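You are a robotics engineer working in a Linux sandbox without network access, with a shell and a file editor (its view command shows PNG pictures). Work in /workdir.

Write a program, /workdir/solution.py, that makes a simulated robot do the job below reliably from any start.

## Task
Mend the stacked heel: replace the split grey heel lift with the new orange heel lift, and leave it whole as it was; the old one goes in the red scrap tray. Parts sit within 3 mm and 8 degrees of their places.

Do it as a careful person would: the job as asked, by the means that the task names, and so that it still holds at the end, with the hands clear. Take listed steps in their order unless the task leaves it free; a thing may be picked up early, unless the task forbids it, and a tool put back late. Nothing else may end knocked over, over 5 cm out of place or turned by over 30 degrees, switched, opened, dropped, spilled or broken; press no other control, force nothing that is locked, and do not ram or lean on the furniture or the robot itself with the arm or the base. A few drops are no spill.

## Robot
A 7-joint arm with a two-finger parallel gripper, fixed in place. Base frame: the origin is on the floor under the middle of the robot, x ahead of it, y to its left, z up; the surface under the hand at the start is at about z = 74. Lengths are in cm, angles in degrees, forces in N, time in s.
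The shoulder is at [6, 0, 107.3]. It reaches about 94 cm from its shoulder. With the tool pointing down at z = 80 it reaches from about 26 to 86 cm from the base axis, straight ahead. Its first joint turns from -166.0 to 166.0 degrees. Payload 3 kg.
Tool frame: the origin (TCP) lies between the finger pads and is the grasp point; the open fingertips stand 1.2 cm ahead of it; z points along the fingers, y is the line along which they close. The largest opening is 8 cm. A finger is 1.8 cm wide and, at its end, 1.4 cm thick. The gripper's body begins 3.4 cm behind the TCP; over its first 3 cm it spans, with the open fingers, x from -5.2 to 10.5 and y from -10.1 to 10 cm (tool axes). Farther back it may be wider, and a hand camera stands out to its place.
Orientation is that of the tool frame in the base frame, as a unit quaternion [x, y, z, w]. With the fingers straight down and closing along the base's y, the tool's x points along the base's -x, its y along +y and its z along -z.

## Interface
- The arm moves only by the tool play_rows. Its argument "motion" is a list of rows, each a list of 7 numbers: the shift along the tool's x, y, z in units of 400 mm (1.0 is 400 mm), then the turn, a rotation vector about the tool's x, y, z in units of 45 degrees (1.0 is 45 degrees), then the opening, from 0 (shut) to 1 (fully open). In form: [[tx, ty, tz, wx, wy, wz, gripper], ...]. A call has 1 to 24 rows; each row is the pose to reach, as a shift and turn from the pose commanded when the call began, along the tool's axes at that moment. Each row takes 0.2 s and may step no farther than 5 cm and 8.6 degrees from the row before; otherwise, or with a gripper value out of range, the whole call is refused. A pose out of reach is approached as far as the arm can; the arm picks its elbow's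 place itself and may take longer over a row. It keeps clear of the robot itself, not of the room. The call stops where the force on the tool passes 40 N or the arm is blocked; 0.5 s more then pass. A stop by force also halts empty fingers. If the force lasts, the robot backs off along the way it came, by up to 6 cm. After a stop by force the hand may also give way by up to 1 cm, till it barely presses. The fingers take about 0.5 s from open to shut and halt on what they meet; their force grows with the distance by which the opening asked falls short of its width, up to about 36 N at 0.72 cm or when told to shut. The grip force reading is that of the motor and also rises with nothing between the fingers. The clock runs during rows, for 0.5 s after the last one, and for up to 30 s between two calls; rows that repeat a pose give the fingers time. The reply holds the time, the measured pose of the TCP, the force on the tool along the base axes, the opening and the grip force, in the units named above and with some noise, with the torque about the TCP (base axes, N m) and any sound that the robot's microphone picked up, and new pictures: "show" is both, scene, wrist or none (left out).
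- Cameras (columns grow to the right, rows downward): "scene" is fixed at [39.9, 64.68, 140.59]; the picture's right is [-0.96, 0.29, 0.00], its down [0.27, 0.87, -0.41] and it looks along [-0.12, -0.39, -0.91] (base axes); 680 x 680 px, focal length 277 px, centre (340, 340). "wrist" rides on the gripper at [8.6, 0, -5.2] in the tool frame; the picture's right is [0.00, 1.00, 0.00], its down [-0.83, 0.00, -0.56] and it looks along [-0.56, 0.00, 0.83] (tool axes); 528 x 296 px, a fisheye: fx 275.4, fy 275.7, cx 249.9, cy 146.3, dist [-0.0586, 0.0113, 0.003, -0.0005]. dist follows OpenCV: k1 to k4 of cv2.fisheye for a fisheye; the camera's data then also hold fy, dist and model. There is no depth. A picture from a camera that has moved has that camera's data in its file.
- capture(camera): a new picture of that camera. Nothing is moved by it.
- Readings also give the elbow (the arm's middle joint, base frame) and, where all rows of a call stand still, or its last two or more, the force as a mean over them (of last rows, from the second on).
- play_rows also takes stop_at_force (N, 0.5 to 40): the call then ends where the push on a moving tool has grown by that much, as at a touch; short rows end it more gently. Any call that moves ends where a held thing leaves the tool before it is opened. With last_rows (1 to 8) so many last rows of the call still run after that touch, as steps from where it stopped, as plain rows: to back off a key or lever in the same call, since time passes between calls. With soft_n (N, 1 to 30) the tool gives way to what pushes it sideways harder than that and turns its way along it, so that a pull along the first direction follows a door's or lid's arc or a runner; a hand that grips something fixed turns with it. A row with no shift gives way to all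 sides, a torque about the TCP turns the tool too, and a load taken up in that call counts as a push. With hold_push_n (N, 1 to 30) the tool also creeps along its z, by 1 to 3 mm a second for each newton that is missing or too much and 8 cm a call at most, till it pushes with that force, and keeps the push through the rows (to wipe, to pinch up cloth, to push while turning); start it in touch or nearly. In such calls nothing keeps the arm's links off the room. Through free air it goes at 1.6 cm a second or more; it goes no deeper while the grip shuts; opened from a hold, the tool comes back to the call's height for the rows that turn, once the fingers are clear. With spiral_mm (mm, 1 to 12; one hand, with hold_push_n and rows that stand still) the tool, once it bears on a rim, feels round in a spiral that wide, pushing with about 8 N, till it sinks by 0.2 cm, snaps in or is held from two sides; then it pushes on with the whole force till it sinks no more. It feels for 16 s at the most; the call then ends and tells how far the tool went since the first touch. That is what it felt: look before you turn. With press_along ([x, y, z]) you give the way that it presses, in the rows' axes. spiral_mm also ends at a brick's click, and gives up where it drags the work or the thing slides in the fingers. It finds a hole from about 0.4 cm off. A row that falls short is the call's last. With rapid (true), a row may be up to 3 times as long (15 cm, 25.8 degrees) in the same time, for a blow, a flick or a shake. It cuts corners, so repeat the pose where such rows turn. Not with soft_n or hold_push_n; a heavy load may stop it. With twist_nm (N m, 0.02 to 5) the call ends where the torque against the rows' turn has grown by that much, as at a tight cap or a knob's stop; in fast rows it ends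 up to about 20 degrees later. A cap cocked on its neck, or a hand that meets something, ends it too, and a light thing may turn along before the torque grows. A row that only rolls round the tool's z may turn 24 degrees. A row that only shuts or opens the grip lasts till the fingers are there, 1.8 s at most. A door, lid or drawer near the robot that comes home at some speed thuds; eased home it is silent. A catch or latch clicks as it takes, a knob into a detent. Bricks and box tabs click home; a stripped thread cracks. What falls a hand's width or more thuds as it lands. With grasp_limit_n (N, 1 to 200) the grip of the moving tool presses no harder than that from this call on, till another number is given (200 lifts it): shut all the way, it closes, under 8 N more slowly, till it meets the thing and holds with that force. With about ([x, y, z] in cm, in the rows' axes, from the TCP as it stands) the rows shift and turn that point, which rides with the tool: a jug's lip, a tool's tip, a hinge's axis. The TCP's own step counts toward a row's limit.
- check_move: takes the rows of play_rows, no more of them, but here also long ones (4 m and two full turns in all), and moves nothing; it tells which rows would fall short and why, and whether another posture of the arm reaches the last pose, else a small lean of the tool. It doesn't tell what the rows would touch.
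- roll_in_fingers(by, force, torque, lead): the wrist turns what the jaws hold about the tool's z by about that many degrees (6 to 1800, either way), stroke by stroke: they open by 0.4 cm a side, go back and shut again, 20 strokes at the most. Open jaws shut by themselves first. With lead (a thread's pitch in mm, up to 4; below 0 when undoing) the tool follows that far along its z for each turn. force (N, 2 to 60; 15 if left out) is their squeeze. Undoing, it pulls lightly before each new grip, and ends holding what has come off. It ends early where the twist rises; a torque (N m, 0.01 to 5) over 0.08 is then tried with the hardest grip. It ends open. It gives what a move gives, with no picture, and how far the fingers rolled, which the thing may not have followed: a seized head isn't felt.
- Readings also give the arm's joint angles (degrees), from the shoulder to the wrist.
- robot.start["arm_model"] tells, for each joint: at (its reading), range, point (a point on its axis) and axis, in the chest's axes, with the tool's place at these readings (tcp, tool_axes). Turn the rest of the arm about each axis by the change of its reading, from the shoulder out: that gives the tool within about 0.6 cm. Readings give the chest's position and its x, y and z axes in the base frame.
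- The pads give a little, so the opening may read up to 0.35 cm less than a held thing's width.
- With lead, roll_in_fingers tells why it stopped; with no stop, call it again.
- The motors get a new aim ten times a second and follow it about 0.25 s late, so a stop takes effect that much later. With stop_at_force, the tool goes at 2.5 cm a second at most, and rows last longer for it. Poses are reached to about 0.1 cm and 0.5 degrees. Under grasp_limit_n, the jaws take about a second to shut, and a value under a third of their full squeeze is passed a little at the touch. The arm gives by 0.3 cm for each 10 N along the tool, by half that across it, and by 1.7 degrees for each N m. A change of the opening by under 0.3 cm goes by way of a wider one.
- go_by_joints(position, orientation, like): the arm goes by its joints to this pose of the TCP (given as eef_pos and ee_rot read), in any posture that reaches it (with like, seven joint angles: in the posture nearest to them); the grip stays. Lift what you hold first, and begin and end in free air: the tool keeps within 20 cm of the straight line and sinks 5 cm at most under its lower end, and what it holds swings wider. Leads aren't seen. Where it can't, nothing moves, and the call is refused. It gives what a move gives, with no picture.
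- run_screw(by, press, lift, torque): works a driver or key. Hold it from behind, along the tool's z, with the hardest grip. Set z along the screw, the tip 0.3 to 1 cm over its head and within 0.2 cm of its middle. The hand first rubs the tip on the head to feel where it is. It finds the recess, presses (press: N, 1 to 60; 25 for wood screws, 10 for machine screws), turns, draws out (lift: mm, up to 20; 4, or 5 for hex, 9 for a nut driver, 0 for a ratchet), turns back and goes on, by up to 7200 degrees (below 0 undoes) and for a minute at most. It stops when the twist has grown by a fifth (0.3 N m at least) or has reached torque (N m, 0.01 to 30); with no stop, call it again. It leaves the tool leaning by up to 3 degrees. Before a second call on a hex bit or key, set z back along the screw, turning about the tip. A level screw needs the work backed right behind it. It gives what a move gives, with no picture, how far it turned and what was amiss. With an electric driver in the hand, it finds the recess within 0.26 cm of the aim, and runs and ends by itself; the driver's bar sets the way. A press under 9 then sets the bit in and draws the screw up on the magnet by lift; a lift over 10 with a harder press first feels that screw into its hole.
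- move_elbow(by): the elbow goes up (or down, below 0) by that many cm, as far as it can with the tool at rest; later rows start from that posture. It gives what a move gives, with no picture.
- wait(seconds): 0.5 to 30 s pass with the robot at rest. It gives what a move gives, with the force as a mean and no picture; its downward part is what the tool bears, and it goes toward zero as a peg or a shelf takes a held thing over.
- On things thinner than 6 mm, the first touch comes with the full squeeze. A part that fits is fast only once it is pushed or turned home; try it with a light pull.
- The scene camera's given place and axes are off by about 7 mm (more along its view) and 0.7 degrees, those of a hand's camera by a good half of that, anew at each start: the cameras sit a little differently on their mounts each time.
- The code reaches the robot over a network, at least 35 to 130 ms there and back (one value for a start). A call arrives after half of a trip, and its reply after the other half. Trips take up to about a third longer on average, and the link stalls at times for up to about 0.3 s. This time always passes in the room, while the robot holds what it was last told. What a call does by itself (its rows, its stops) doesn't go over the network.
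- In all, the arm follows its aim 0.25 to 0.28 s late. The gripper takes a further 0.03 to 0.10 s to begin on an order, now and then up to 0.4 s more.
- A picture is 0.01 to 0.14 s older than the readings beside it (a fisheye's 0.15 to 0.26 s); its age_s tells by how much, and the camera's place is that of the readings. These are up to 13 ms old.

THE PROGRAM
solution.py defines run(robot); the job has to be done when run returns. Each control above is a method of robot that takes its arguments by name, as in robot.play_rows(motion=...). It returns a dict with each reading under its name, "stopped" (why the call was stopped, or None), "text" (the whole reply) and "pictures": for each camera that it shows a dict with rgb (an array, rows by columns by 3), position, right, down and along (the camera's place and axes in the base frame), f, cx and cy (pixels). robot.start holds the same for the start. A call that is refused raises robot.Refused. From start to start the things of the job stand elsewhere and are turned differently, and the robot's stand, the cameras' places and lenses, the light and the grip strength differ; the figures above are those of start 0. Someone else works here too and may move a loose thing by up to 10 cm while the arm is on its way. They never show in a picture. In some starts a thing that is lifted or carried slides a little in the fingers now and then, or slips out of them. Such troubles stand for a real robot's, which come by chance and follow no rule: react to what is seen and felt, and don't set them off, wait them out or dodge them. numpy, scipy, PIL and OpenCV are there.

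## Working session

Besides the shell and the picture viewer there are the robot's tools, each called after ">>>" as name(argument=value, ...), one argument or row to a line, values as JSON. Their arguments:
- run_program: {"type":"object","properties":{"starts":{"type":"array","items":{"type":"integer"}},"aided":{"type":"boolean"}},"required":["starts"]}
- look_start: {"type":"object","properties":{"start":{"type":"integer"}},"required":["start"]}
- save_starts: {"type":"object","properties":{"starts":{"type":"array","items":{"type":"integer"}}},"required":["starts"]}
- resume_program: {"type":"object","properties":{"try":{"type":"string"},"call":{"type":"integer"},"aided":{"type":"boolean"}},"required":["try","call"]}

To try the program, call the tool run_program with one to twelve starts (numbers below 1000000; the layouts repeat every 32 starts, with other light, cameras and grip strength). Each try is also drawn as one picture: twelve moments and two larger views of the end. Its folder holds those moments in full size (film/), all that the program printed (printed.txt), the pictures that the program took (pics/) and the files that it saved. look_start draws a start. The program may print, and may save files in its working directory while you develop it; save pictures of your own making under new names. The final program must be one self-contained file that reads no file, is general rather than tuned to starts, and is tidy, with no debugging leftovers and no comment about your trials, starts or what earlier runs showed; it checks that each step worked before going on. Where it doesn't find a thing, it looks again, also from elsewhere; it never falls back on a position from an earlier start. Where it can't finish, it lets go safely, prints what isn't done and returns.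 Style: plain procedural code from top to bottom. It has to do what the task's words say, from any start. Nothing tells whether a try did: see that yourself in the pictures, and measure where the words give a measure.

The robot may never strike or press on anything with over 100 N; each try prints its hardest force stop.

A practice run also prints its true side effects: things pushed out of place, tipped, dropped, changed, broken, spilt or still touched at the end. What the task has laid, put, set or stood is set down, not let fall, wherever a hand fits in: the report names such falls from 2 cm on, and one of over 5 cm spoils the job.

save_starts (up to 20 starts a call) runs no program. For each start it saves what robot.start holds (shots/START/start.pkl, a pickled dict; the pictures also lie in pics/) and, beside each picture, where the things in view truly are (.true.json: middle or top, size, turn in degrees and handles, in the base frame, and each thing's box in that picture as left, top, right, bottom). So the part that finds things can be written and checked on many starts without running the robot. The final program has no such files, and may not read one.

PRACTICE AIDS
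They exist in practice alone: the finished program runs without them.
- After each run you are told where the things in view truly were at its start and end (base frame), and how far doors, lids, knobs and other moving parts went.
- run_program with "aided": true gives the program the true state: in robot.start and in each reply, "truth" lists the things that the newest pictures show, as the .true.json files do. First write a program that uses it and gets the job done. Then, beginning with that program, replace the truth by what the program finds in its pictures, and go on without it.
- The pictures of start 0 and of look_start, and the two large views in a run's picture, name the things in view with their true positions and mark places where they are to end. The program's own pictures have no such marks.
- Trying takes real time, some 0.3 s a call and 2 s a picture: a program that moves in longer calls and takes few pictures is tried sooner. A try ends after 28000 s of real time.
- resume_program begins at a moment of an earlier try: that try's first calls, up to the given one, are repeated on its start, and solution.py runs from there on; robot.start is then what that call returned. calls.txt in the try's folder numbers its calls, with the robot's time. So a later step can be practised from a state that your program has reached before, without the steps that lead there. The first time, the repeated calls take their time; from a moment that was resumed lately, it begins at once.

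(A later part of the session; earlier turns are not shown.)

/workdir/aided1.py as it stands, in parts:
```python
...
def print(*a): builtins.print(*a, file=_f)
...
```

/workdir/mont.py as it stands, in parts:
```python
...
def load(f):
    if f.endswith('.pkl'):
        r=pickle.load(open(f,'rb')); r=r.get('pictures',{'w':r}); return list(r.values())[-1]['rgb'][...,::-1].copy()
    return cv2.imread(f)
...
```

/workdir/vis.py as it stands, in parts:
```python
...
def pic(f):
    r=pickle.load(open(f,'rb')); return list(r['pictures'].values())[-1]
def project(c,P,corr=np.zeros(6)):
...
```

>>> resume_program(
  try="runs/007_start1",
  call=156,
  aided=true,
)

```text
start 1: the program ran to its end; ended at 245 s after 5 calls; force stops 5, the hardest at 46 N; side effects: none; picture: runs/008_start1/film.png
truly, at the start (base frame, cm): beige heel lift middle [33.3, 60.2, 86.3], turned 45.0 degrees; new orange heel lift middle [51.1, 53.9, 76.0], turned 45.0 degrees; brown heel lift middle [33.4, 60.3, 87.7], turned 45.0 degrees; cream heel lift middle [33.5, 60.4, 88.4], turned 45.0 degrees; rubber top piece middle [33.5, 60.4, 89.3], turned 45.0 degrees; split grey heel lift middle [33.4, 60.3, 87.0], turned 45.0 degrees; scrap top [60.2, 46.1, 75.3], turned -45.0 degrees
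truly, at the end (base frame, cm): beige heel lift middle [33.3, 60.4, 86.3], turned 45.0 degrees; new orange heel lift middle [33.4, 60.3, 87.0], turned 45.0 degrees; brown heel lift middle [38.3, 55.8, 76.1], turned 48.0 degrees; cream heel lift middle [48.8, 42.6, 75.2], turned 45.0 degrees; rubber top piece middle [43.6, 47.7, 75.3], turned 40.0 degrees; split grey heel lift middle [59.7, 46.8, 75.6], turned -45.0 degrees; scrap top [60.5, 46.3, 75.3], turned -45.0 degrees; heeling stand middle [39.7, 66.7, 82.1], turned 45.0 degrees; heel board middle [39.7, 66.6, 74.8], turned -45.0 degrees; red scrap tray middle [60.5, 46.3, 76.3], turned -45.0 degrees; heel leaflet middle [65.6, 81.4, 87.3], turned -47.0 degrees
```

```bash
cd /workdir; d=$(ls -d runs/*|tail -1); echo $d; python3 -c "
from vis import *
a=pic('$d/b.pkl')['rgb'][90:296,60:360,::-1]; b=pic('runs/004_start0/p1e.pkl')['rgb'][90:296,110:410,::-1]
cv2.imwrite('v/a.png',cv2.resize(np.hstack([a,b]),None,fx=2.2,fy=2.2,interpolation=cv2.INTER_CUBIC))"
```

```text
runs/008_start1
```

View /workdir/v/a.png

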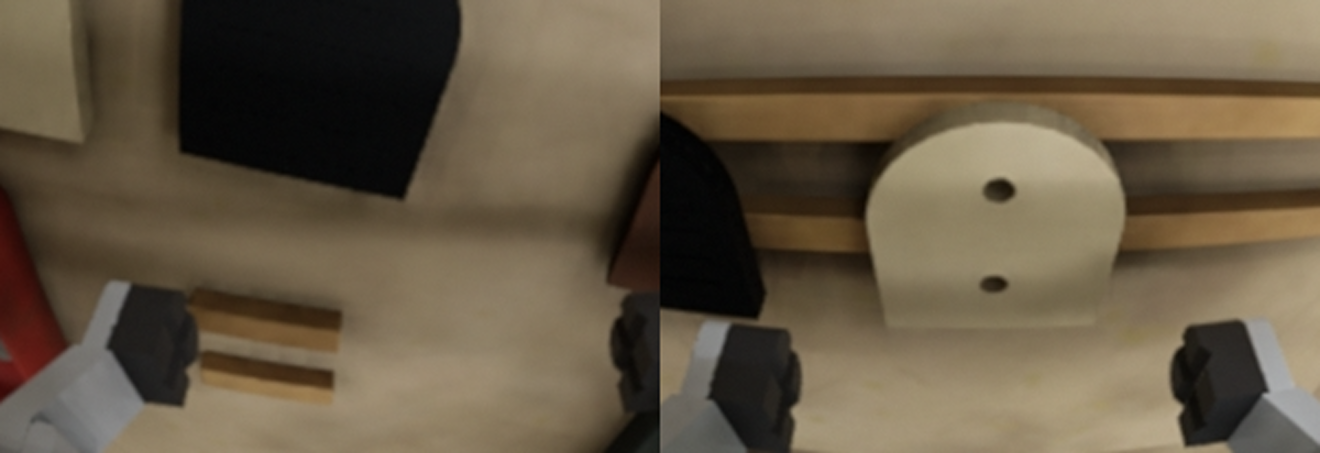

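```bash
cd /workdir; cat > col.py <<'EOF'
from vis import *
import json,glob,collections
np.set_printoptions(suppress=True,precision=2)
def tone(rgb):
    l=np.log(rgb.astype(float)+8); return np.stack([l.mean(-1),l[...,0]-l[...,1],l[...,1]-l[...,2]],-1)
def ref(t):
    t=t.reshape(-1,3); w=t[(t[:,1]>.04)&(t[:,2]>.08)]; return np.median(w[w[:,0]>np.median(w[:,0])],0)
D=collections.defaultdict(list)
def samp(c,t,P):
    uv=np.rint(project(c,P)).astype(int)
    if uv.min()<2 or uv[0]>t.shape[1]-3 or uv[1]>t.shape[0]-3: return None
    return np.median(t[uv[1]-1:uv[1]+2,uv[0]-1:uv[0]+2].reshape(-1,3),0)
for i in range(40):
    s=pickle.load(open(f'shots/{i}/start.pkl','rb')); T={x['name']:x for x in json.load(open(f'shots/{i}/pics/000_scene.true.json'))['things']}
    c=s['pictures']['scene']; t=tone(c['rgb']); r=ref(t); t=t-r; D['ref'].append(r)
    h=np.array(T['rubber top piece']['centre']); a=np.radians(T['rubber top piece']['yaw']); u=np.array([np.cos(a),np.sin(a),0]); v=np.array([-u[1],u[0],0]); h[2]=0
    for n,P in dict(rubber=h+[0,0,89.7],sole=h+14*u+[0,0,86],board=h+0*u+18*v+[0,0,75],table=h-13*u+[0,0,74],orange=np.array(T['new orange heel lift']['centre'])+1.3*v+[0,0,.4],tray=np.array(T['scrap']['top']),base=h+4*u+3*v+[0,0,76]).items():
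        x=samp(c,t,P)
        if x is not None: D['s '+n].append(x)
for d in sorted(glob.glob('runs/007*')):
    for f in sorted(glob.glob(d+'/pics/*wrist.png'))[1:]:
        c=json.load(open(f[:-3]+'json')); rgb=cv2.imread(f)[...,::-1]; t=tone(rgb); r=ref(t); t=t-r; D['wref'].append(r)
        k=len(D['n'+d]); D['n'+d].append(0)
        if k and k<=16 and d[-1] in '034':
            n=['rubber','cream','brown','grey','orange','brown','cream','rubber'][(k-1)//2]
            y=200 if k%2 else 245
            D['w '+n]+= [np.median(t[y-8:y+8,x-8:x+8].reshape(-1,3),0) for x in (228,290)]
for k,x in D.items():
    if k[0]!='n': print(k,len(x),*np.percentile(x,[5,50,95],axis=0))
EOF
python3 col.py
```

```text
ref 40 [4.84 0.07 0.1 ] [5.   0.12 0.21] [5.13 0.16 0.25]
s rubber 40 [-1.71 -0.19 -0.27] [-1.5  -0.14 -0.23] [-1.3  -0.07 -0.1 ]
s sole 40 [-0.36  0.1   0.09] [-0.28  0.12  0.12] [-0.2   0.19  0.27]
s board 40 [ 0.08 -0.03 -0.04] [ 0.16 -0.01 -0.02] [0.23 0.06 0.13]
s table 40 [-0.26 -0.   -0.03] [-0.13  0.02  0.  ] [-0.04  0.1   0.16]
s orange 40 [-0.48  0.26  0.29] [-0.39  0.38  0.49] [-0.27  0.46  0.68]
s tray 40 [-0.92  0.74 -0.14] [-0.73  0.89 -0.1 ] [-0.52  1.03  0.07]
s base 40 [-1.22 -0.29 -0.22] [-0.72 -0.22 -0.14] [-0.36  0.07  0.05]
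wref 94 [4.57 0.1  0.2 ] [4.84 0.13 0.23] [5.04 0.16 0.27]
w rubber 24 [-2.37 -0.17 -0.27] [-2.19 -0.14 -0.23] [-2.04 -0.1  -0.18]
w cream 24 [-0.43 -0.02  0.04] [-0.24 -0.01  0.06] [-0.03 -0.    0.11]
w brown 24 [-1.52  0.24  0.04] [-1.36  0.29  0.09] [-1.19  0.32  0.12]
w grey 12 [-1.07 -0.1  -0.14] [-0.84 -0.09 -0.12] [-0.67 -0.06 -0.11]
w orange 12 [-1.07  0.51  0.47] [-0.92  0.52  0.51] [-0.7   0.54  0.53]
```

```bash
cd /workdir; ls; cat vis.py; echo ------; cat fit0.py; echo ------; cat fit1.py; echo -----; cat aided1.py; echo ----; cat mont.py; cat col.py
```

```text
aided1.py
base.py
body.py
col.py
fit0.py
fit1.py
mont.py
pics
runs
shots
solution.py
start0
v
vis.py
import numpy as np, cv2, pickle
from scipy.spatial.transform import Rotation as Rot
def pic(f):
    r=pickle.load(open(f,'rb')); return list(r['pictures'].values())[-1]
def project(c,P,corr=np.zeros(6)):
    A=np.array([c['right'],c['down'],c['along']],float)
    q=(np.asarray(P,float)-np.asarray(c['position']))@A.T-corr[:3]
    q=q@Rot.from_rotvec(corr[3:],degrees=True).as_matrix()
    if c.get('model')=='fisheye':
        r=np.hypot(q[...,0],q[...,1])+1e-12; t=np.arctan2(r,q[...,2]); k=c['dist']
        d=t*(1+t*t*(k[0]+t*t*(k[1]+t*t*(k[2]+t*t*k[3]))))/r
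        return np.stack([c['f']*q[...,0]*d+c['cx'],c['fy']*q[...,1]*d+c['cy']],-1)
    return np.stack([c['f']*q[...,0]/q[...,2]+c['cx'],c['f']*q[...,1]/q[...,2]+c['cy']],-1)
def rect(c,o,yaw,half=4,s=60,corr=np.zeros(6)):
    u=np.array([np.cos(np.radians(yaw)),np.sin(np.radians(yaw)),0]); v=np.array([-u[1],u[0],0])
    g=np.arange(-half*s,half*s+1)/s
    P=np.array(o)+g[:,None,None]*u+g[None,:,None]*v
    m=project(c,P,corr).astype(np.float32)
    im=cv2.remap(c['rgb'],m[...,0],m[...,1],cv2.INTER_CUBIC)[...,::-1].copy()
    im=(255*(im/255.)**0.7).astype(np.uint8)
    for k in range(0,2*half*s+1,s):
        im[k,::4]=255; im[::4,k]=255
    return im
------
from vis import *
from scipy.optimize import least_squares
from scipy.ndimage import map_coordinates, gaussian_filter1d
def outl(sh):
    B,F,h,ax,k=sh[:5]
    a=np.linspace(-np.pi/2,np.pi/2,41)[1:-1]; X0=B+ax
    P=[np.c_[X0-ax*np.cos(a),h*np.sin(a)]]; N=[np.c_[-np.cos(a)/ax,np.sin(a)/h]]
    t=np.linspace(0,1,14)[1:-1]
    for s in(-1,1):
        P.append(np.c_[X0+(F-X0)*t,s*h*(1-(1-k)*t)]); N.append(np.tile([h*(1-k)/(F-X0),s],(len(t),1)))
    t=np.linspace(-.88,.88,20); P.append(np.c_[F+0*t,h*k*t]); N.append(np.tile([1.,0],(20,1)))
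    P=np.vstack(P);N=np.vstack(N); return P,N/np.linalg.norm(N,axis=1)[:,None]
def model(sh,pose,c,holes,th):
    P,N=outl(sh); R=Rot.from_euler('z',pose[3],degrees=True); t=pose[:3]
    P3=np.c_[P,0*P[:,0]]; N3=np.c_[N,0*P[:,0]]
    C=R.inv().apply(c['position']-t); d=C-P3; face=(N3*d).sum(1)/np.linalg.norm(d,axis=1)
    a=np.arange(12)*np.pi/6; n=np.c_[np.cos(a),np.sin(a),0*a]
    H=np.vstack([n*sh[6]+[s*sh[5],0,0] for s in(-1,1)])
    pts=np.vstack([P3,P3-[0,0,th],H]); nn=np.vstack([N3,N3,n,n])
    ok=np.r_[(face<0.02)|(face>0.3),face>0.3,np.full(24,holes>0)]
    if holes==2: ok[-24:]&=np.tile(n[:,0]<0.1,2)
    if th>0.8: ok[:len(P)]&=face<0.02
    return R.apply(pts)+t,R.apply(np.cross([0,0,1],nn)),ok
def find(c,uv,nn,reach):
    im=c['rgb'].astype(float); s=np.arange(-reach-2,reach+2.01,.25); tt=np.c_[-nn[:,1],nn[:,0]]
    pr=0
    for o in(-1,0,1):
        q=uv[:,None]+s[None,:,None]*nn[:,None]+o*tt[:,None]
        pr=pr+np.stack([map_coordinates(im[...,k],[q[...,1],q[...,0]],order=1,mode='nearest') for k in range(3)],-1)/3
    g=np.linalg.norm(gaussian_filter1d(pr,3,axis=1,order=1),axis=2)*4
    gg=g*(np.abs(s)<=reach); i=gg.argmax(1); r=np.arange(len(i))
    a,b,cc=g[r,i-1],g[r,i],g[r,i+1]; pk=(b>=a)&(b>=cc)
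    return s[i]+.25*np.clip(.5*(a-cc)/(a-2*b+cc-1e-9),-1,1),b*pk
if __name__=='__main__':
  a='runs/003_start0/';b='runs/004_start0/'
  SH={'rubber':[-2.55,3.05,2.35,2.35,.96],'cream':[-2.7,3.05,2.5,2.5,.96],'brown':[-2.75,3.05,2.6,2.6,.96],'grey':[-2.85,3.05,2.75,2.75,.96],'beige':[-2.95,3.05,2.85,2.85,.96],'orange':[-2.85,3.05,2.75,2.75,.96]}
  names=list(SH)
  poses={'r':[40.4,46.1,89.7,45],'c':[40.4,46.1,88.8,45],'b':[40.4,46.1,88.1,45],'g':[40.4,46.1,87.4,45],'e':[40.4,46.1,86.7,45],'o':[58.05,39.75,76.4,45],'b2':[25.3,73.5,76.4,46],'r2':[35.95,62.65,76.6,45],'c2':[30.7,68.3,76.4,45]}
  pn=list(poses)
  V=[(a+x,'rubber','r',0) for x in 'abcd']+[(b+'p0a','rubber','r',0),(b+'p1a','cream','c',2),(b+'p2a','brown','b',2),(b+'p3a','grey','g',2),(b+'q2','beige','e',2)]+[(a+x,'orange','o',1) for x in 'efg']+[(b+'p2e','brown','b2',1),(b+'p0e','rubber','r2',0),(b+'p1e','cream','c2',1),(b+'p2e','cream','c2',1),(b+'p1e','rubber','r2',0)]
  V=[(pic(f+'.pkl'),s,p,h) for f,s,p,h in V]
  x0=np.r_[0.08,0,.55,0,0,0,1.3,.28,np.concatenate([SH[n] for n in names]),np.concatenate([poses[n] for n in pn])]
  sig=np.r_[[1]*6,.1,.03,[.3,.3,.3,.5,.05]*6,[.5,.5,.01,2]*len(pn)]
  def un(x,s,p): return np.r_[x[8+5*names.index(s):][:5],x[6:8]],x[38+4*pn.index(p):][:4]
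  x=x0.copy()
  x[:3]=-.3,-.25,.3
  for reach in(4,4,3,3,2,2,2):
    obs=[]
    for c,s,p,h in V:
        P,T,ok=model(*un(x,s,p),c,h,.9 if s=='rubber' else .7); uv=project(c,P,x[:6]); t=project(c,P+.01*T,x[:6])-uv; t/=np.linalg.norm(t,axis=1)[:,None]; n=np.c_[t[:,1],-t[:,0]]
        d,g=find(c,uv,n,reach); ok=ok&(g>2)&(uv[:,1]<291)
        obs.append((uv+d[:,None]*n,n,ok))
    def res(x,sp=False):
        o=[]
        for (c,s,p,h),(q,n,ok) in zip(V,obs):
            P,T,_=model(*un(x,s,p),c,h,.9 if s=='rubber' else .7); o.append(((project(c,P,x[:6])-q)*n).sum(1)[ok]/.4)
        return o if sp else np.r_[np.concatenate(o),(x-x0)/sig]
    r=res(x); J=np.array([(res(x+1e-4*e)-r)/1e-4 for e in np.eye(len(x))]).T; dx=0*x
    for it in range(15):
        w=1/(1+((r+J@dx)/(reach/1.5))**2); w[-len(x):]=1
        dx=-np.linalg.solve(J.T@(w[:,None]*J),J.T@(w*r))
    x=x+dx
  np.set_printoptions(suppress=True,precision=3)
  print(x[:8]); print([round(float(np.median(abs(r))*.4),2) for r in res(x,True)])
  for i,n in enumerate(names): s=x[8+5*i:][:5]; print(n,s,'L',round(s[1]-s[0],2),'W',round(2*s[2],2))
  for i,n in enumerate(pn): print(n,x[38+4*i:][:4])
  ims=[]
  for c,s,p,h in V[:16]:
    P,T,ok=model(*un(x,s,p),c,h,.9 if s=='rubber' else .7); uv=project(c,P,x[:6]); m=uv.mean(0).astype(int)
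    im=cv2.warpAffine(c['rgb'][...,::-1].copy(),np.array([[2.6,0,220-2.6*m[0]],[0,2.6,200-2.6*m[1]]]),(440,400),flags=cv2.INTER_CUBIC)
    for q in uv[ok]: im[int(round(np.clip(200+2.6*(q[1]-m[1]),0,399))),int(round(np.clip(220+2.6*(q[0]-m[0]),0,439)))]=(0,255,0)
    ims.append(im)
  cv2.imwrite('v/a.png',np.vstack([np.hstack(ims[i:i+4]) for i in (0,4,8,12)]))
------
from fit0 import *
import sys
np.set_printoptions(suppress=True,precision=3)
for d,yaw,rp,op,k0 in (('runs/005_start0/',45,[40.51,46.2],[58.14,39.84],[-.3,-.25,.3]),('runs/005_start13/',0,[76.3,24],[84.25,7],None)):
  V=[(pic(d+f'r{i}.pkl'),0) for i in range(11)]+[(pic(d+f'o{i}.pkl'),1) for i in range(11)]
  x0=np.r_[0,0,0,0,0,0,1.3,.28, -2.7,2.9,2.35,2.35,.96,.85, -3,2.9,2.725,2.725,.96,.7, *rp,88.8,yaw,*op,75.7,yaw,0,0]
  sig=np.r_[[1]*6,.1,.03,[.3,.3,.3,.5,.05,.2]*2,[.5,.5,.5,2]*2,1e-5,1e-5 ]
  if len(sys.argv)>1: sig[-2:]=.02
  def mod(x,c,k):
    sh=np.r_[x[8+6*k:][:5],x[6:8]]; th=x[13+6*k]; p=x[20+4*k:][:4]+[0,0,th,0]
    P,T,ok=model(sh,p,c,k,th)
    if k==0:
        n=len(outl(sh)[0]); ok[:n]&=~ok[n:2*n]; C=c['position']-P[:n]; N=np.cross(T[:n],[0,0,1]); ok[:n]&=(C*N).sum(1)/np.linalg.norm(C,axis=1)<.02
    return P,T,ok
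  def pr(c,P,x):
    return project(dict(c,f=c['f']*(1+x[-2]),fy=c['fy']*(1+x[-1])),P,x[:6])
  x=x0.copy()
  if k0 is None:
    pre=[];best=[]
    for c,k in V:
      P,T,ok=mod(x,c,k); im=cv2.GaussianBlur(np.sqrt(c['rgb'].astype(np.float32)),(0,0),1.5); G=np.sqrt((cv2.Sobel(im,-1,1,0)**2+cv2.Sobel(im,-1,0,1)**2).sum(2))/8
      pre.append((c,P[ok],np.minimum(G,.5)))
    for a_ in np.arange(-.7,.7,.1):
     for b_ in np.arange(-.7,.7,.1):
      for c_ in np.arange(-1,1,.2):
       k=np.array([a_,b_,c_,0,0,0]); sc=0
       for c,P,G in pre[::2]:
        uv=np.rint(project(c,P,k)).astype(int); sc+=G[uv[:,1].clip(0,295),uv[:,0].clip(0,527)].mean()
       best.append((sc,a_,b_,c_))
    k0=max(best)[1:]
  x[:3]=k0
  for reach in(4,4,4,3,3,3,2,2,2):
    obs=[]
    for c,k in V:
        P,T,ok=mod(x,c,k); uv=pr(c,P,x); t=pr(c,P+.01*T,x)-uv; t/=np.linalg.norm(t,axis=1)[:,None]; n=np.c_[t[:,1],-t[:,0]]
        dd,g=find(c,uv,n,reach); ok=ok&(g>2)&(uv[:,1]<291)
        obs.append((uv+dd[:,None]*n,n,ok))
    def res(x,sp=False):
        o=[((pr(c,mod(x,c,k)[0],x)-q)*n).sum(1)[ok]/.4 for (c,k),(q,n,ok) in zip(V,obs)]
        return o if sp else np.r_[np.concatenate(o),(x-x0)/sig]
    r=res(x); J=np.array([(res(x+1e-4*e)-r)/1e-4 for e in np.eye(len(x))]).T; dx=0*x
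    for it in range(15):
        w=1/(1+((r+J@dx)/(reach/1.5))**2); w[-len(x):]=1
        dx=-np.linalg.solve(J.T@(w[:,None]*J),J.T@(w*r))
    x=x+dx
  print(x[:8],x[8:14],x[14:20],x[20:24],x[24:],sep='\n'); print([round(float(np.median(abs(r))*.4),2) for r in res(x,True)])
-----
import numpy as np, cv2, pickle
from scipy.spatial.transform import Rotation as Rot
_f = open('log.txt', 'w', buffering=1)
import builtins
def print(*a): builtins.print(*a, file=_f)
S = {'held': None, 'last': {}}
Z = np.array([0, 0, 1.])
def down(yaw, lean=0.0):
    return Rot.from_euler('z', yaw, degrees=True) * Rot.from_euler('y', 180 + lean, degrees=True)
def note(r):
    S['r'] = r; S['p'] = np.array(r['eef_pos'], float); S['R'] = Rot.from_quat(r['ee_rot'])
    for t in r.get('truth', []): S['T'][t['name']] = t
    if r is not S.get('seen') and 'heard' in r['text']: print('   ', r['time_s'], [l for l in r['text'].split('\n') if 'heard' in l])
    if r['stopped'] and r is not S.get('seen') and 'as much as was asked' not in r['stopped']: print('   STOP', r['time_s'], r['stopped'])
    S['seen'] = r
    for n, t in S['T'].items():
        c = np.array(t.get('centre', t.get('top')))
        if n != S['held'] and n in S['last'] and np.linalg.norm(c - S['last'][n]) > .3: print('   MOVED', r['time_s'], n, S['last'][n], c, t['yaw'], t.get('tilt'))
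        S['last'][n] = c
    if S['held']:
        t = S['T'][S['held']]; o = S['R'].inv().apply(t['centre'] - S['p'])
        if S.get('o') is None or np.linalg.norm(o - S['o']) > .17 or abs(t['tilt'] - S['tilt']) > 1:
            if S.get('o') is not None: print('   SLID', r['time_s'], S['held'], S['o'].round(2), o.round(2), 'tilt', t['tilt'], 'yaw', t['yaw'], 'w', r['width'], 'at', S['p'], t['centre'])
            S['o'] = o; S['tilt'] = t['tilt']
    return r
def move(p, R=None, g=None, step=3.0, hold=0, **kw):
    p = np.array(p, float); R = S['aim'] if R is None else R; S['aim'] = R
    g = S['g'] if g is None else g; S['g'] = g
    while True:
        d = S['R'].inv().apply(p - S['p']); w = (S['R'].inv() * R).as_rotvec(degrees=True)
        n = max(1, int(np.ceil(np.linalg.norm(d) / step)), int(np.ceil(np.linalg.norm(w) / 7.5))); m = min(n, 24 - hold)
        rows = [[*(d * k / n / 40), *(w * k / n / 45), g] for k in range(1, m + 1)]; rows += [rows[-1]] * hold
        r = note(S['robot'].play_rows(motion=[[float(x) for x in q] for q in rows], **kw))
        if r['stopped'] or m == n: return r
def grip(g, **kw):
    S['g'] = g; return note(S['robot'].play_rows(motion=[[0] * 6 + [g]] * 2, **kw))
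def settle(p, R=None):
    for _ in range(4):
        move(p, R)
        if np.linalg.norm(p - S['p']) < .08: break
def show(tag):
    r = S['r']; print(tag, r['time_s'], r['eef_pos'], 'F', r['contact_force'], 'w', r['width'], 'stop' if r['stopped'] else '')
def pick(n):
    for _ in range(2):
        t = S['T'][n]; c = np.array(t['centre']); a = np.radians(t['yaw']); u = np.array([np.cos(a), np.sin(a), 0])
        g = np.r_[c[:2], t['foot_top_z'][0] + 1.28] + .6 * u
        if _ == 0:
            move(np.r_[S['p'][:2], 94]); move(np.r_[g[:2], 94], down(t['yaw']), (t['size'][1] + 1.4) / 8); move(g + 3 * Z, show='wrist')
    settle(g + .8 * Z); move(g, step=.3, stop_at_force=5); settle(g); grip(0, grasp_limit_n=25); S['held'] = n; S['o'] = None; note(S['r'])
    q = S['p'].copy(); print('picked', n, S['r']['time_s'], S['o'].round(2), S['r']['gripper_force'])
    if q[2] > 85: move(np.r_[q[:2], 91.2], step=.5)
def drop():
    S['held'] = None; grip(min(1, (S['r']['width'] + 1.) / 8)); move(S['p'] + 3 * Z, step=1)
class Lost(Exception): pass
def check():
    if S['r']['width'] < 4 or S['o'][2] > 2:
        n = S['held']; S['held'] = None; print('LOST', n, S['r']['time_s'], S['p'], S['r']['width']); grip(1); move(np.r_[S['p'][:2], 100], show='both'); print('     ', S['T'][n]); raise Lost
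def carry(p, R=None, **kw):
    move(p, R, step=1.5, **kw); check()
def run(robot):
    S.update(robot=robot, T={}, g=1.); note(robot.start); T = S['T']
    top = T['rubber top piece']; yaw = top['yaw']; R = down(yaw)
    u = np.array([np.cos(np.radians(yaw)), np.sin(np.radians(yaw)), 0]); v = np.array([-u[1], u[0], 0])
    c = np.array(top['centre']) - .1 * u
    move(np.r_[S['p'][:2], 106], R); move(c + 14 * Z - 4 * u, show='wrist')
    for k, n in enumerate(['rubber top piece', 'cream heel lift', 'brown heel lift', 'split grey heel lift']):
      for attempt in range(3):
       try:
        pick(n); check(); carry(np.r_[S['p'][:2], 92])
        q = c - 1.2 * u - (15 + 8.5 * k) * v; R2 = R
        if k == 3: q = np.array(T['scrap']['top']); R2 = down(T['scrap']['yaw'] % 180 - 180)
        carry(np.r_[q[:2], 92], R2); carry(np.r_[q[:2], 79], show='wrist')
        move(np.r_[q[:2], 75], step=.3, stop_at_force=4); show('set ' + n); drop(); break
       except Lost:
        if T[n]['tilt'] > 5: return
        if k < 3 and T[n]['centre'][2] < 78: break
    for n, foot, off in (('new orange heel lift', 86.7, -.05), ('brown heel lift', 87.4, 0), ('cream heel lift', 88.1, .05), ('rubber top piece', 88.8, .1)):
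      for attempt in range(3):
       try:
        pick(n); check(); carry(np.r_[S['p'][:2], 92])
        carry(np.r_[c[:2], 92], R, show='wrist')
        o = R.apply(S['o']); th = .45 if 'rubber' in n else .35
        g = np.r_[(c + off * u)[:2], foot + th] - o
        settle(g + (89.6 - foot) * Z); check()
        move(g - .3 * Z, step=.25, stop_at_force=6, soft_n=2); show('put ' + n); print('     left', (S['p'] - g).round(2), (S['R'] * R.inv()).as_rotvec(degrees=True).round(1))
        if 'rubber' in n:
            for f in range(1, 5):
                move(S['p'] - .2 * f * Z, hold=2); show('  press')
        drop(); break
       except Lost:
        if T[n]['tilt'] > 5: return
    move(c + 5 * Z, show='wrist'); move(c + 15 * Z)
----
import sys,pickle,cv2,numpy as np
def load(f):
    if f.endswith('.pkl'):
        r=pickle.load(open(f,'rb')); r=r.get('pictures',{'w':r}); return list(r.values())[-1]['rgb'][...,::-1].copy()
    return cv2.imread(f)
out=sys.argv[1]; cols=int(sys.argv[2]); sc=float(sys.argv[3]); ims=[]
for f in sys.argv[4:]:
    im=cv2.resize(load(f),None,fx=sc,fy=sc,interpolation=cv2.INTER_CUBIC); cv2.putText(im,f.split('/')[-1],(5,20),0,0.6,(0,255,255),2); ims.append(im)
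while len(ims)%cols: ims.append(ims[0]*0)
cv2.imwrite(out,np.vstack([np.hstack(ims[i:i+cols]) for i in range(0,len(ims),cols)]))
from vis import *
import json,glob,collections
np.set_printoptions(suppress=True,precision=2)
def tone(rgb):
    l=np.log(rgb.astype(float)+8); return np.stack([l.mean(-1),l[...,0]-l[...,1],l[...,1]-l[...,2]],-1)
def ref(t):
    t=t.reshape(-1,3); w=t[(t[:,1]>.04)&(t[:,2]>.08)]; return np.median(w[w[:,0]>np.median(w[:,0])],0)
D=collections.defaultdict(list)
def samp(c,t,P):
    uv=np.rint(project(c,P)).astype(int)
    if uv.min()<2 or uv[0]>t.shape[1]-3 or uv[1]>t.shape[0]-3: return None
    return np.median(t[uv[1]-1:uv[1]+2,uv[0]-1:uv[0]+2].reshape(-1,3),0)
for i in range(40):
    s=pickle.load(open(f'shots/{i}/start.pkl','rb')); T={x['name']:x for x in json.load(open(f'shots/{i}/pics/000_scene.true.json'))['things']}
    c=s['pictures']['scene']; t=tone(c['rgb']); r=ref(t); t=t-r; D['ref'].append(r)
    h=np.array(T['rubber top piece']['centre']); a=np.radians(T['rubber top piece']['yaw']); u=np.array([np.cos(a),np.sin(a),0]); v=np.array([-u[1],u[0],0]); h[2]=0
    for n,P in dict(rubber=h+[0,0,89.7],sole=h+14*u+[0,0,86],board=h+0*u+18*v+[0,0,75],table=h-13*u+[0,0,74],orange=np.array(T['new orange heel lift']['centre'])+1.3*v+[0,0,.4],tray=np.array(T['scrap']['top']),base=h+4*u+3*v+[0,0,76]).items():
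        x=samp(c,t,P)
        if x is not None: D['s '+n].append(x)
for d in sorted(glob.glob('runs/007*')):
    for f in sorted(glob.glob(d+'/pics/*wrist.png'))[1:]:
        c=json.load(open(f[:-3]+'json')); rgb=cv2.imread(f)[...,::-1]; t=tone(rgb); r=ref(t); t=t-r; D['wref'].append(r)
        k=len(D['n'+d]); D['n'+d].append(0)
        if k and k<=16 and d[-1] in '034':
            n=['rubber','cream','brown','grey','orange','brown','cream','rubber'][(k-1)//2]
            y=200 if k%2 else 245
            D['w '+n]+= [np.median(t[y-8:y+8,x-8:x+8].reshape(-1,3),0) for x in (228,290)]
for k,x in D.items():
    if k[0]!='n': print(k,len(x),*np.percentile(x,[5,50,95],axis=0))
```

View /workdir/start0/pics/000_scene.png

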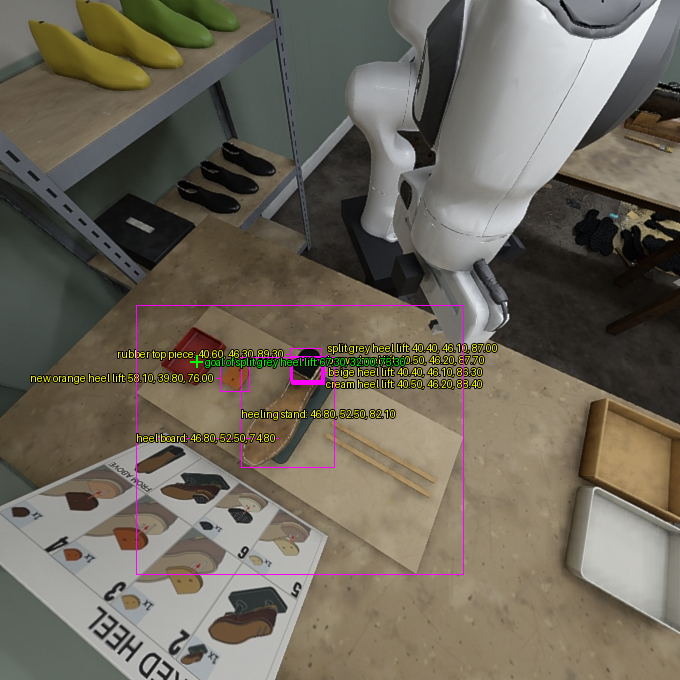

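View /workdir/start0/pics/000_wrist.png

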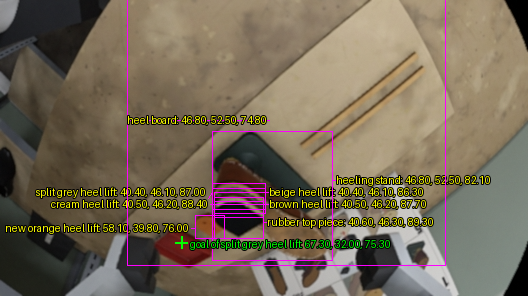

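```bash
cd /workdir; python mont.py v/a.png 4 0.6 $(for i in 1 2 3 5 8 13 14 17 21 25 29 31; do echo shots/$i/pics/000_scene.png; done); python mont.py v/b.png 4 0.8 runs/004_start0/p{0,1,2,3}{a,b,c,d,e}.pkl; ls runs; cat shots/1/pics/000_scene.true.json | head -c 2500; cat shots/1/pics/000_wrist.json; python -c "
import pickle
s=pickle.load(open('shots/1/start.pkl','rb')); print({k:(v if k!='pictures' else {n:{a:b for a,b in p.items() if a!='rgb'} for n,p in v.items()}) for k,v in s.items()})"
```

```text
003_start0
004_start0
005_start0
005_start13
006_start0
006_start1
006_start13
007_start0
007_start1
007_start2
007_start3
007_start4
008_start1
{"time_s": 0.0, "things": [{"name": "beige heel lift", "centre": [33.3, 60.2, 86.3], "size": [6.0, 5.7, 0.7], "yaw": 45.0, "tilt": 0, "foot_top_z": [86.0, 86.7], "box": [225, 375, 264, 400]}, {"name": "new orange heel lift", "centre": [51.1, 53.9, 76.0], "size": [5.9, 5.5, 0.7], "yaw": 45.0, "tilt": 0, "foot_top_z": [75.7, 76.4], "box": [214, 321, 244, 343]}, {"name": "brown heel lift", "centre": [33.4, 60.3, 87.7], "size": [5.8, 5.2, 0.7], "yaw": 45.0, "tilt": 0, "foot_top_z": [87.4, 88.1], "box": [223, 371, 261, 396]}, {"name": "cream heel lift", "centre": [33.5, 60.4, 88.4], "size": [5.7, 5.0, 0.7], "yaw": 45.0, "tilt": 0, "foot_top_z": [88.1, 88.8], "box": [222, 369, 259, 394]}, {"name": "rubber top piece", "centre": [33.5, 60.4, 89.3], "size": [5.6, 4.7, 0.9], "yaw": 45.0, "tilt": 0, "foot_top_z": [88.8, 89.7], "box": [220, 363, 258, 391]}, {"name": "split grey heel lift", "centre": [33.4, 60.3, 87.0], "size": [5.9, 5.5, 0.7], "yaw": 45.0, "tilt": 0, "foot_top_z": [86.7, 87.4], "box": [224, 373, 262, 398]}, {"name": "scrap", "top": [60.2, 46.1, 75.3], "size": [9.4, 11.4], "yaw": -45.0}]}{"position": [3.86, 42.62, 120.83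], "right": [-0.0022, 1.0, -0.0016], "down": [0.8266, 0.0027, 0.5629], "along": [0.5629, -0.0001, -0.8266], "f": 275.4, "cx": 249.9, "cy": 146.3, "fy": 275.7, "dist": [-0.0586, 0.0113, 0.003, -0.0005], "model": "fisheye", "age_s": 0.188}{'stopped': None, 'text': 'time_s: 0.0\neef_pos: [12.49, 42.76, 115.74]\nee_rot: [-0.001, 1.0, 0.0, 0.0]\ncontact_force: [-0.4, -1.1, 0.0]\nmoment: [-0.02, 0.01, -0.01]\nwidth: 8.0\ngripper_force: 0.1\njoint angles: [75.6, -23.0, 4.9, 129.7, 2.0, 73.2, 79.5]\nelbow: [3.93, -4.53, 139.54]\nchest position: [0.02, 0.0, 107.3]\nchest axes: [[1.0, 0.0004, 0.0], [-0.0004, 1.0, 0.0], [0.0, 0.0, 1.0]]', 'time_s': 0.0, 'eef_pos': [12.49, 42.76, 115.74], 'ee_rot': [-0.001, 1.0, 0.0, 0.0], 'contact_force': [-0.4, -1.1, 0.0], 'moment': [-0.02, 0.01, -0.01], 'width': 8.0, 'gripper_force': 0.1, 'joint angles': [75.6, -23.0, 4.9, 129.7, 2.0, 73.2, 79.5], 'elbow': [3.93, -4.53, 139.54], 'chest position': [0.02, 0.0, 107.3], 'chest axes': [[1.0, 0.0004, 0.0], [-0.0004, 1.0, 0.0], [0.0, 0.0, 1.0]], 'pictures': {'scene': {'position': array([  5.28,  64.71, 140.63]), 'right': array([-0.719, -0.695,  0.   ]), 'down': array([-0.6024,  0.6233, -0.4987]), 'along': array([ 0.3466, -0.3585, -0.8668]), 'f': 340.6, 'cx': 340.0, 'cy': 340.0, 'age_s': 0.091}, 'wrist': {'position': array([  3.86,  42.62, 120.83]), 'right': array([-0.0022,  1.    , -0.0016]), 'down': array([0.8266, 0.0027, 0.5629]), 'along': array([ 5.629e-01, -1.000e-04, -8.266e-01]), 'f': 275.4, 'cx': 249.9, 'cy': 146.3, 'fy': 275.7, 'dist': array([-0.0586,  0.0113,  0.003 , -0.0005]), 'model': 'fisheye', 'age_s': 0.188}}, 'arm_model': {'at': [75.61, -23.02, 4.92, 129.7, 2.01, 73.25, 79.5], 'range': [[-164.0, 164.0], [-99.0, 99.0], [-164.0, 164.0], [6.0, 174.0], [-164.0, 164.0], [-33.0, 179.0], [-209.0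, 119.0]], 'point': [[6.0, 0.0, 0.0], [6.0, 0.0, 0.0], [2.93, -11.97, 29.08], [4.12, -4.47, 32.3], [10.93, 34.08, 29.13], [10.93, 34.08, 29.13], [12.52, 42.74, 18.43]], 'axis': [[0.0, 0.0, 1.0], [-0.9686, 0.2485, 0.0], [-0.0972, -0.3789, 0.9203], [-0.9847, 0.1711, -0.0335], [0.1734, 0.9418, -0.288], [-0.9835, 0.1811, 0.0001], [-0.0001, 0.0002, -1.0]], 'slides': [False, False, False, False, False, False, False], 'tcp': [12.52, 42.74, 8.43], 'tool_axes': [[-1.0, -0.0011, 0.0001], [-0.0011, 1.0, 0.0002], [-0.0001, 0.0002, -1.0]]}}Traceback (most recent call last):
  File "/workdir/mont.py", line 8, in <module>
    im=cv2.resize(load(f),None,fx=sc,fy=sc,interpolation=cv2.INTER_CUBIC); cv2.putText(im,f.split('/')[-1],(5,20),0,0.6,(0,255,255),2); ims.append(im)
                  ~~~~^^^
  File "/workdir/mont.py", line 4, in load
    r=pickle.load(open(f,'rb')); r=r.get('pictures',{'w':r}); return list(r.values())[-1]['rgb'][...,::-1].copy()
                  ~~~~^^^^^^^^
FileNotFoundError: [Errno 2] No such file or directory: 'runs/004_start0/p3d.pkl'
```

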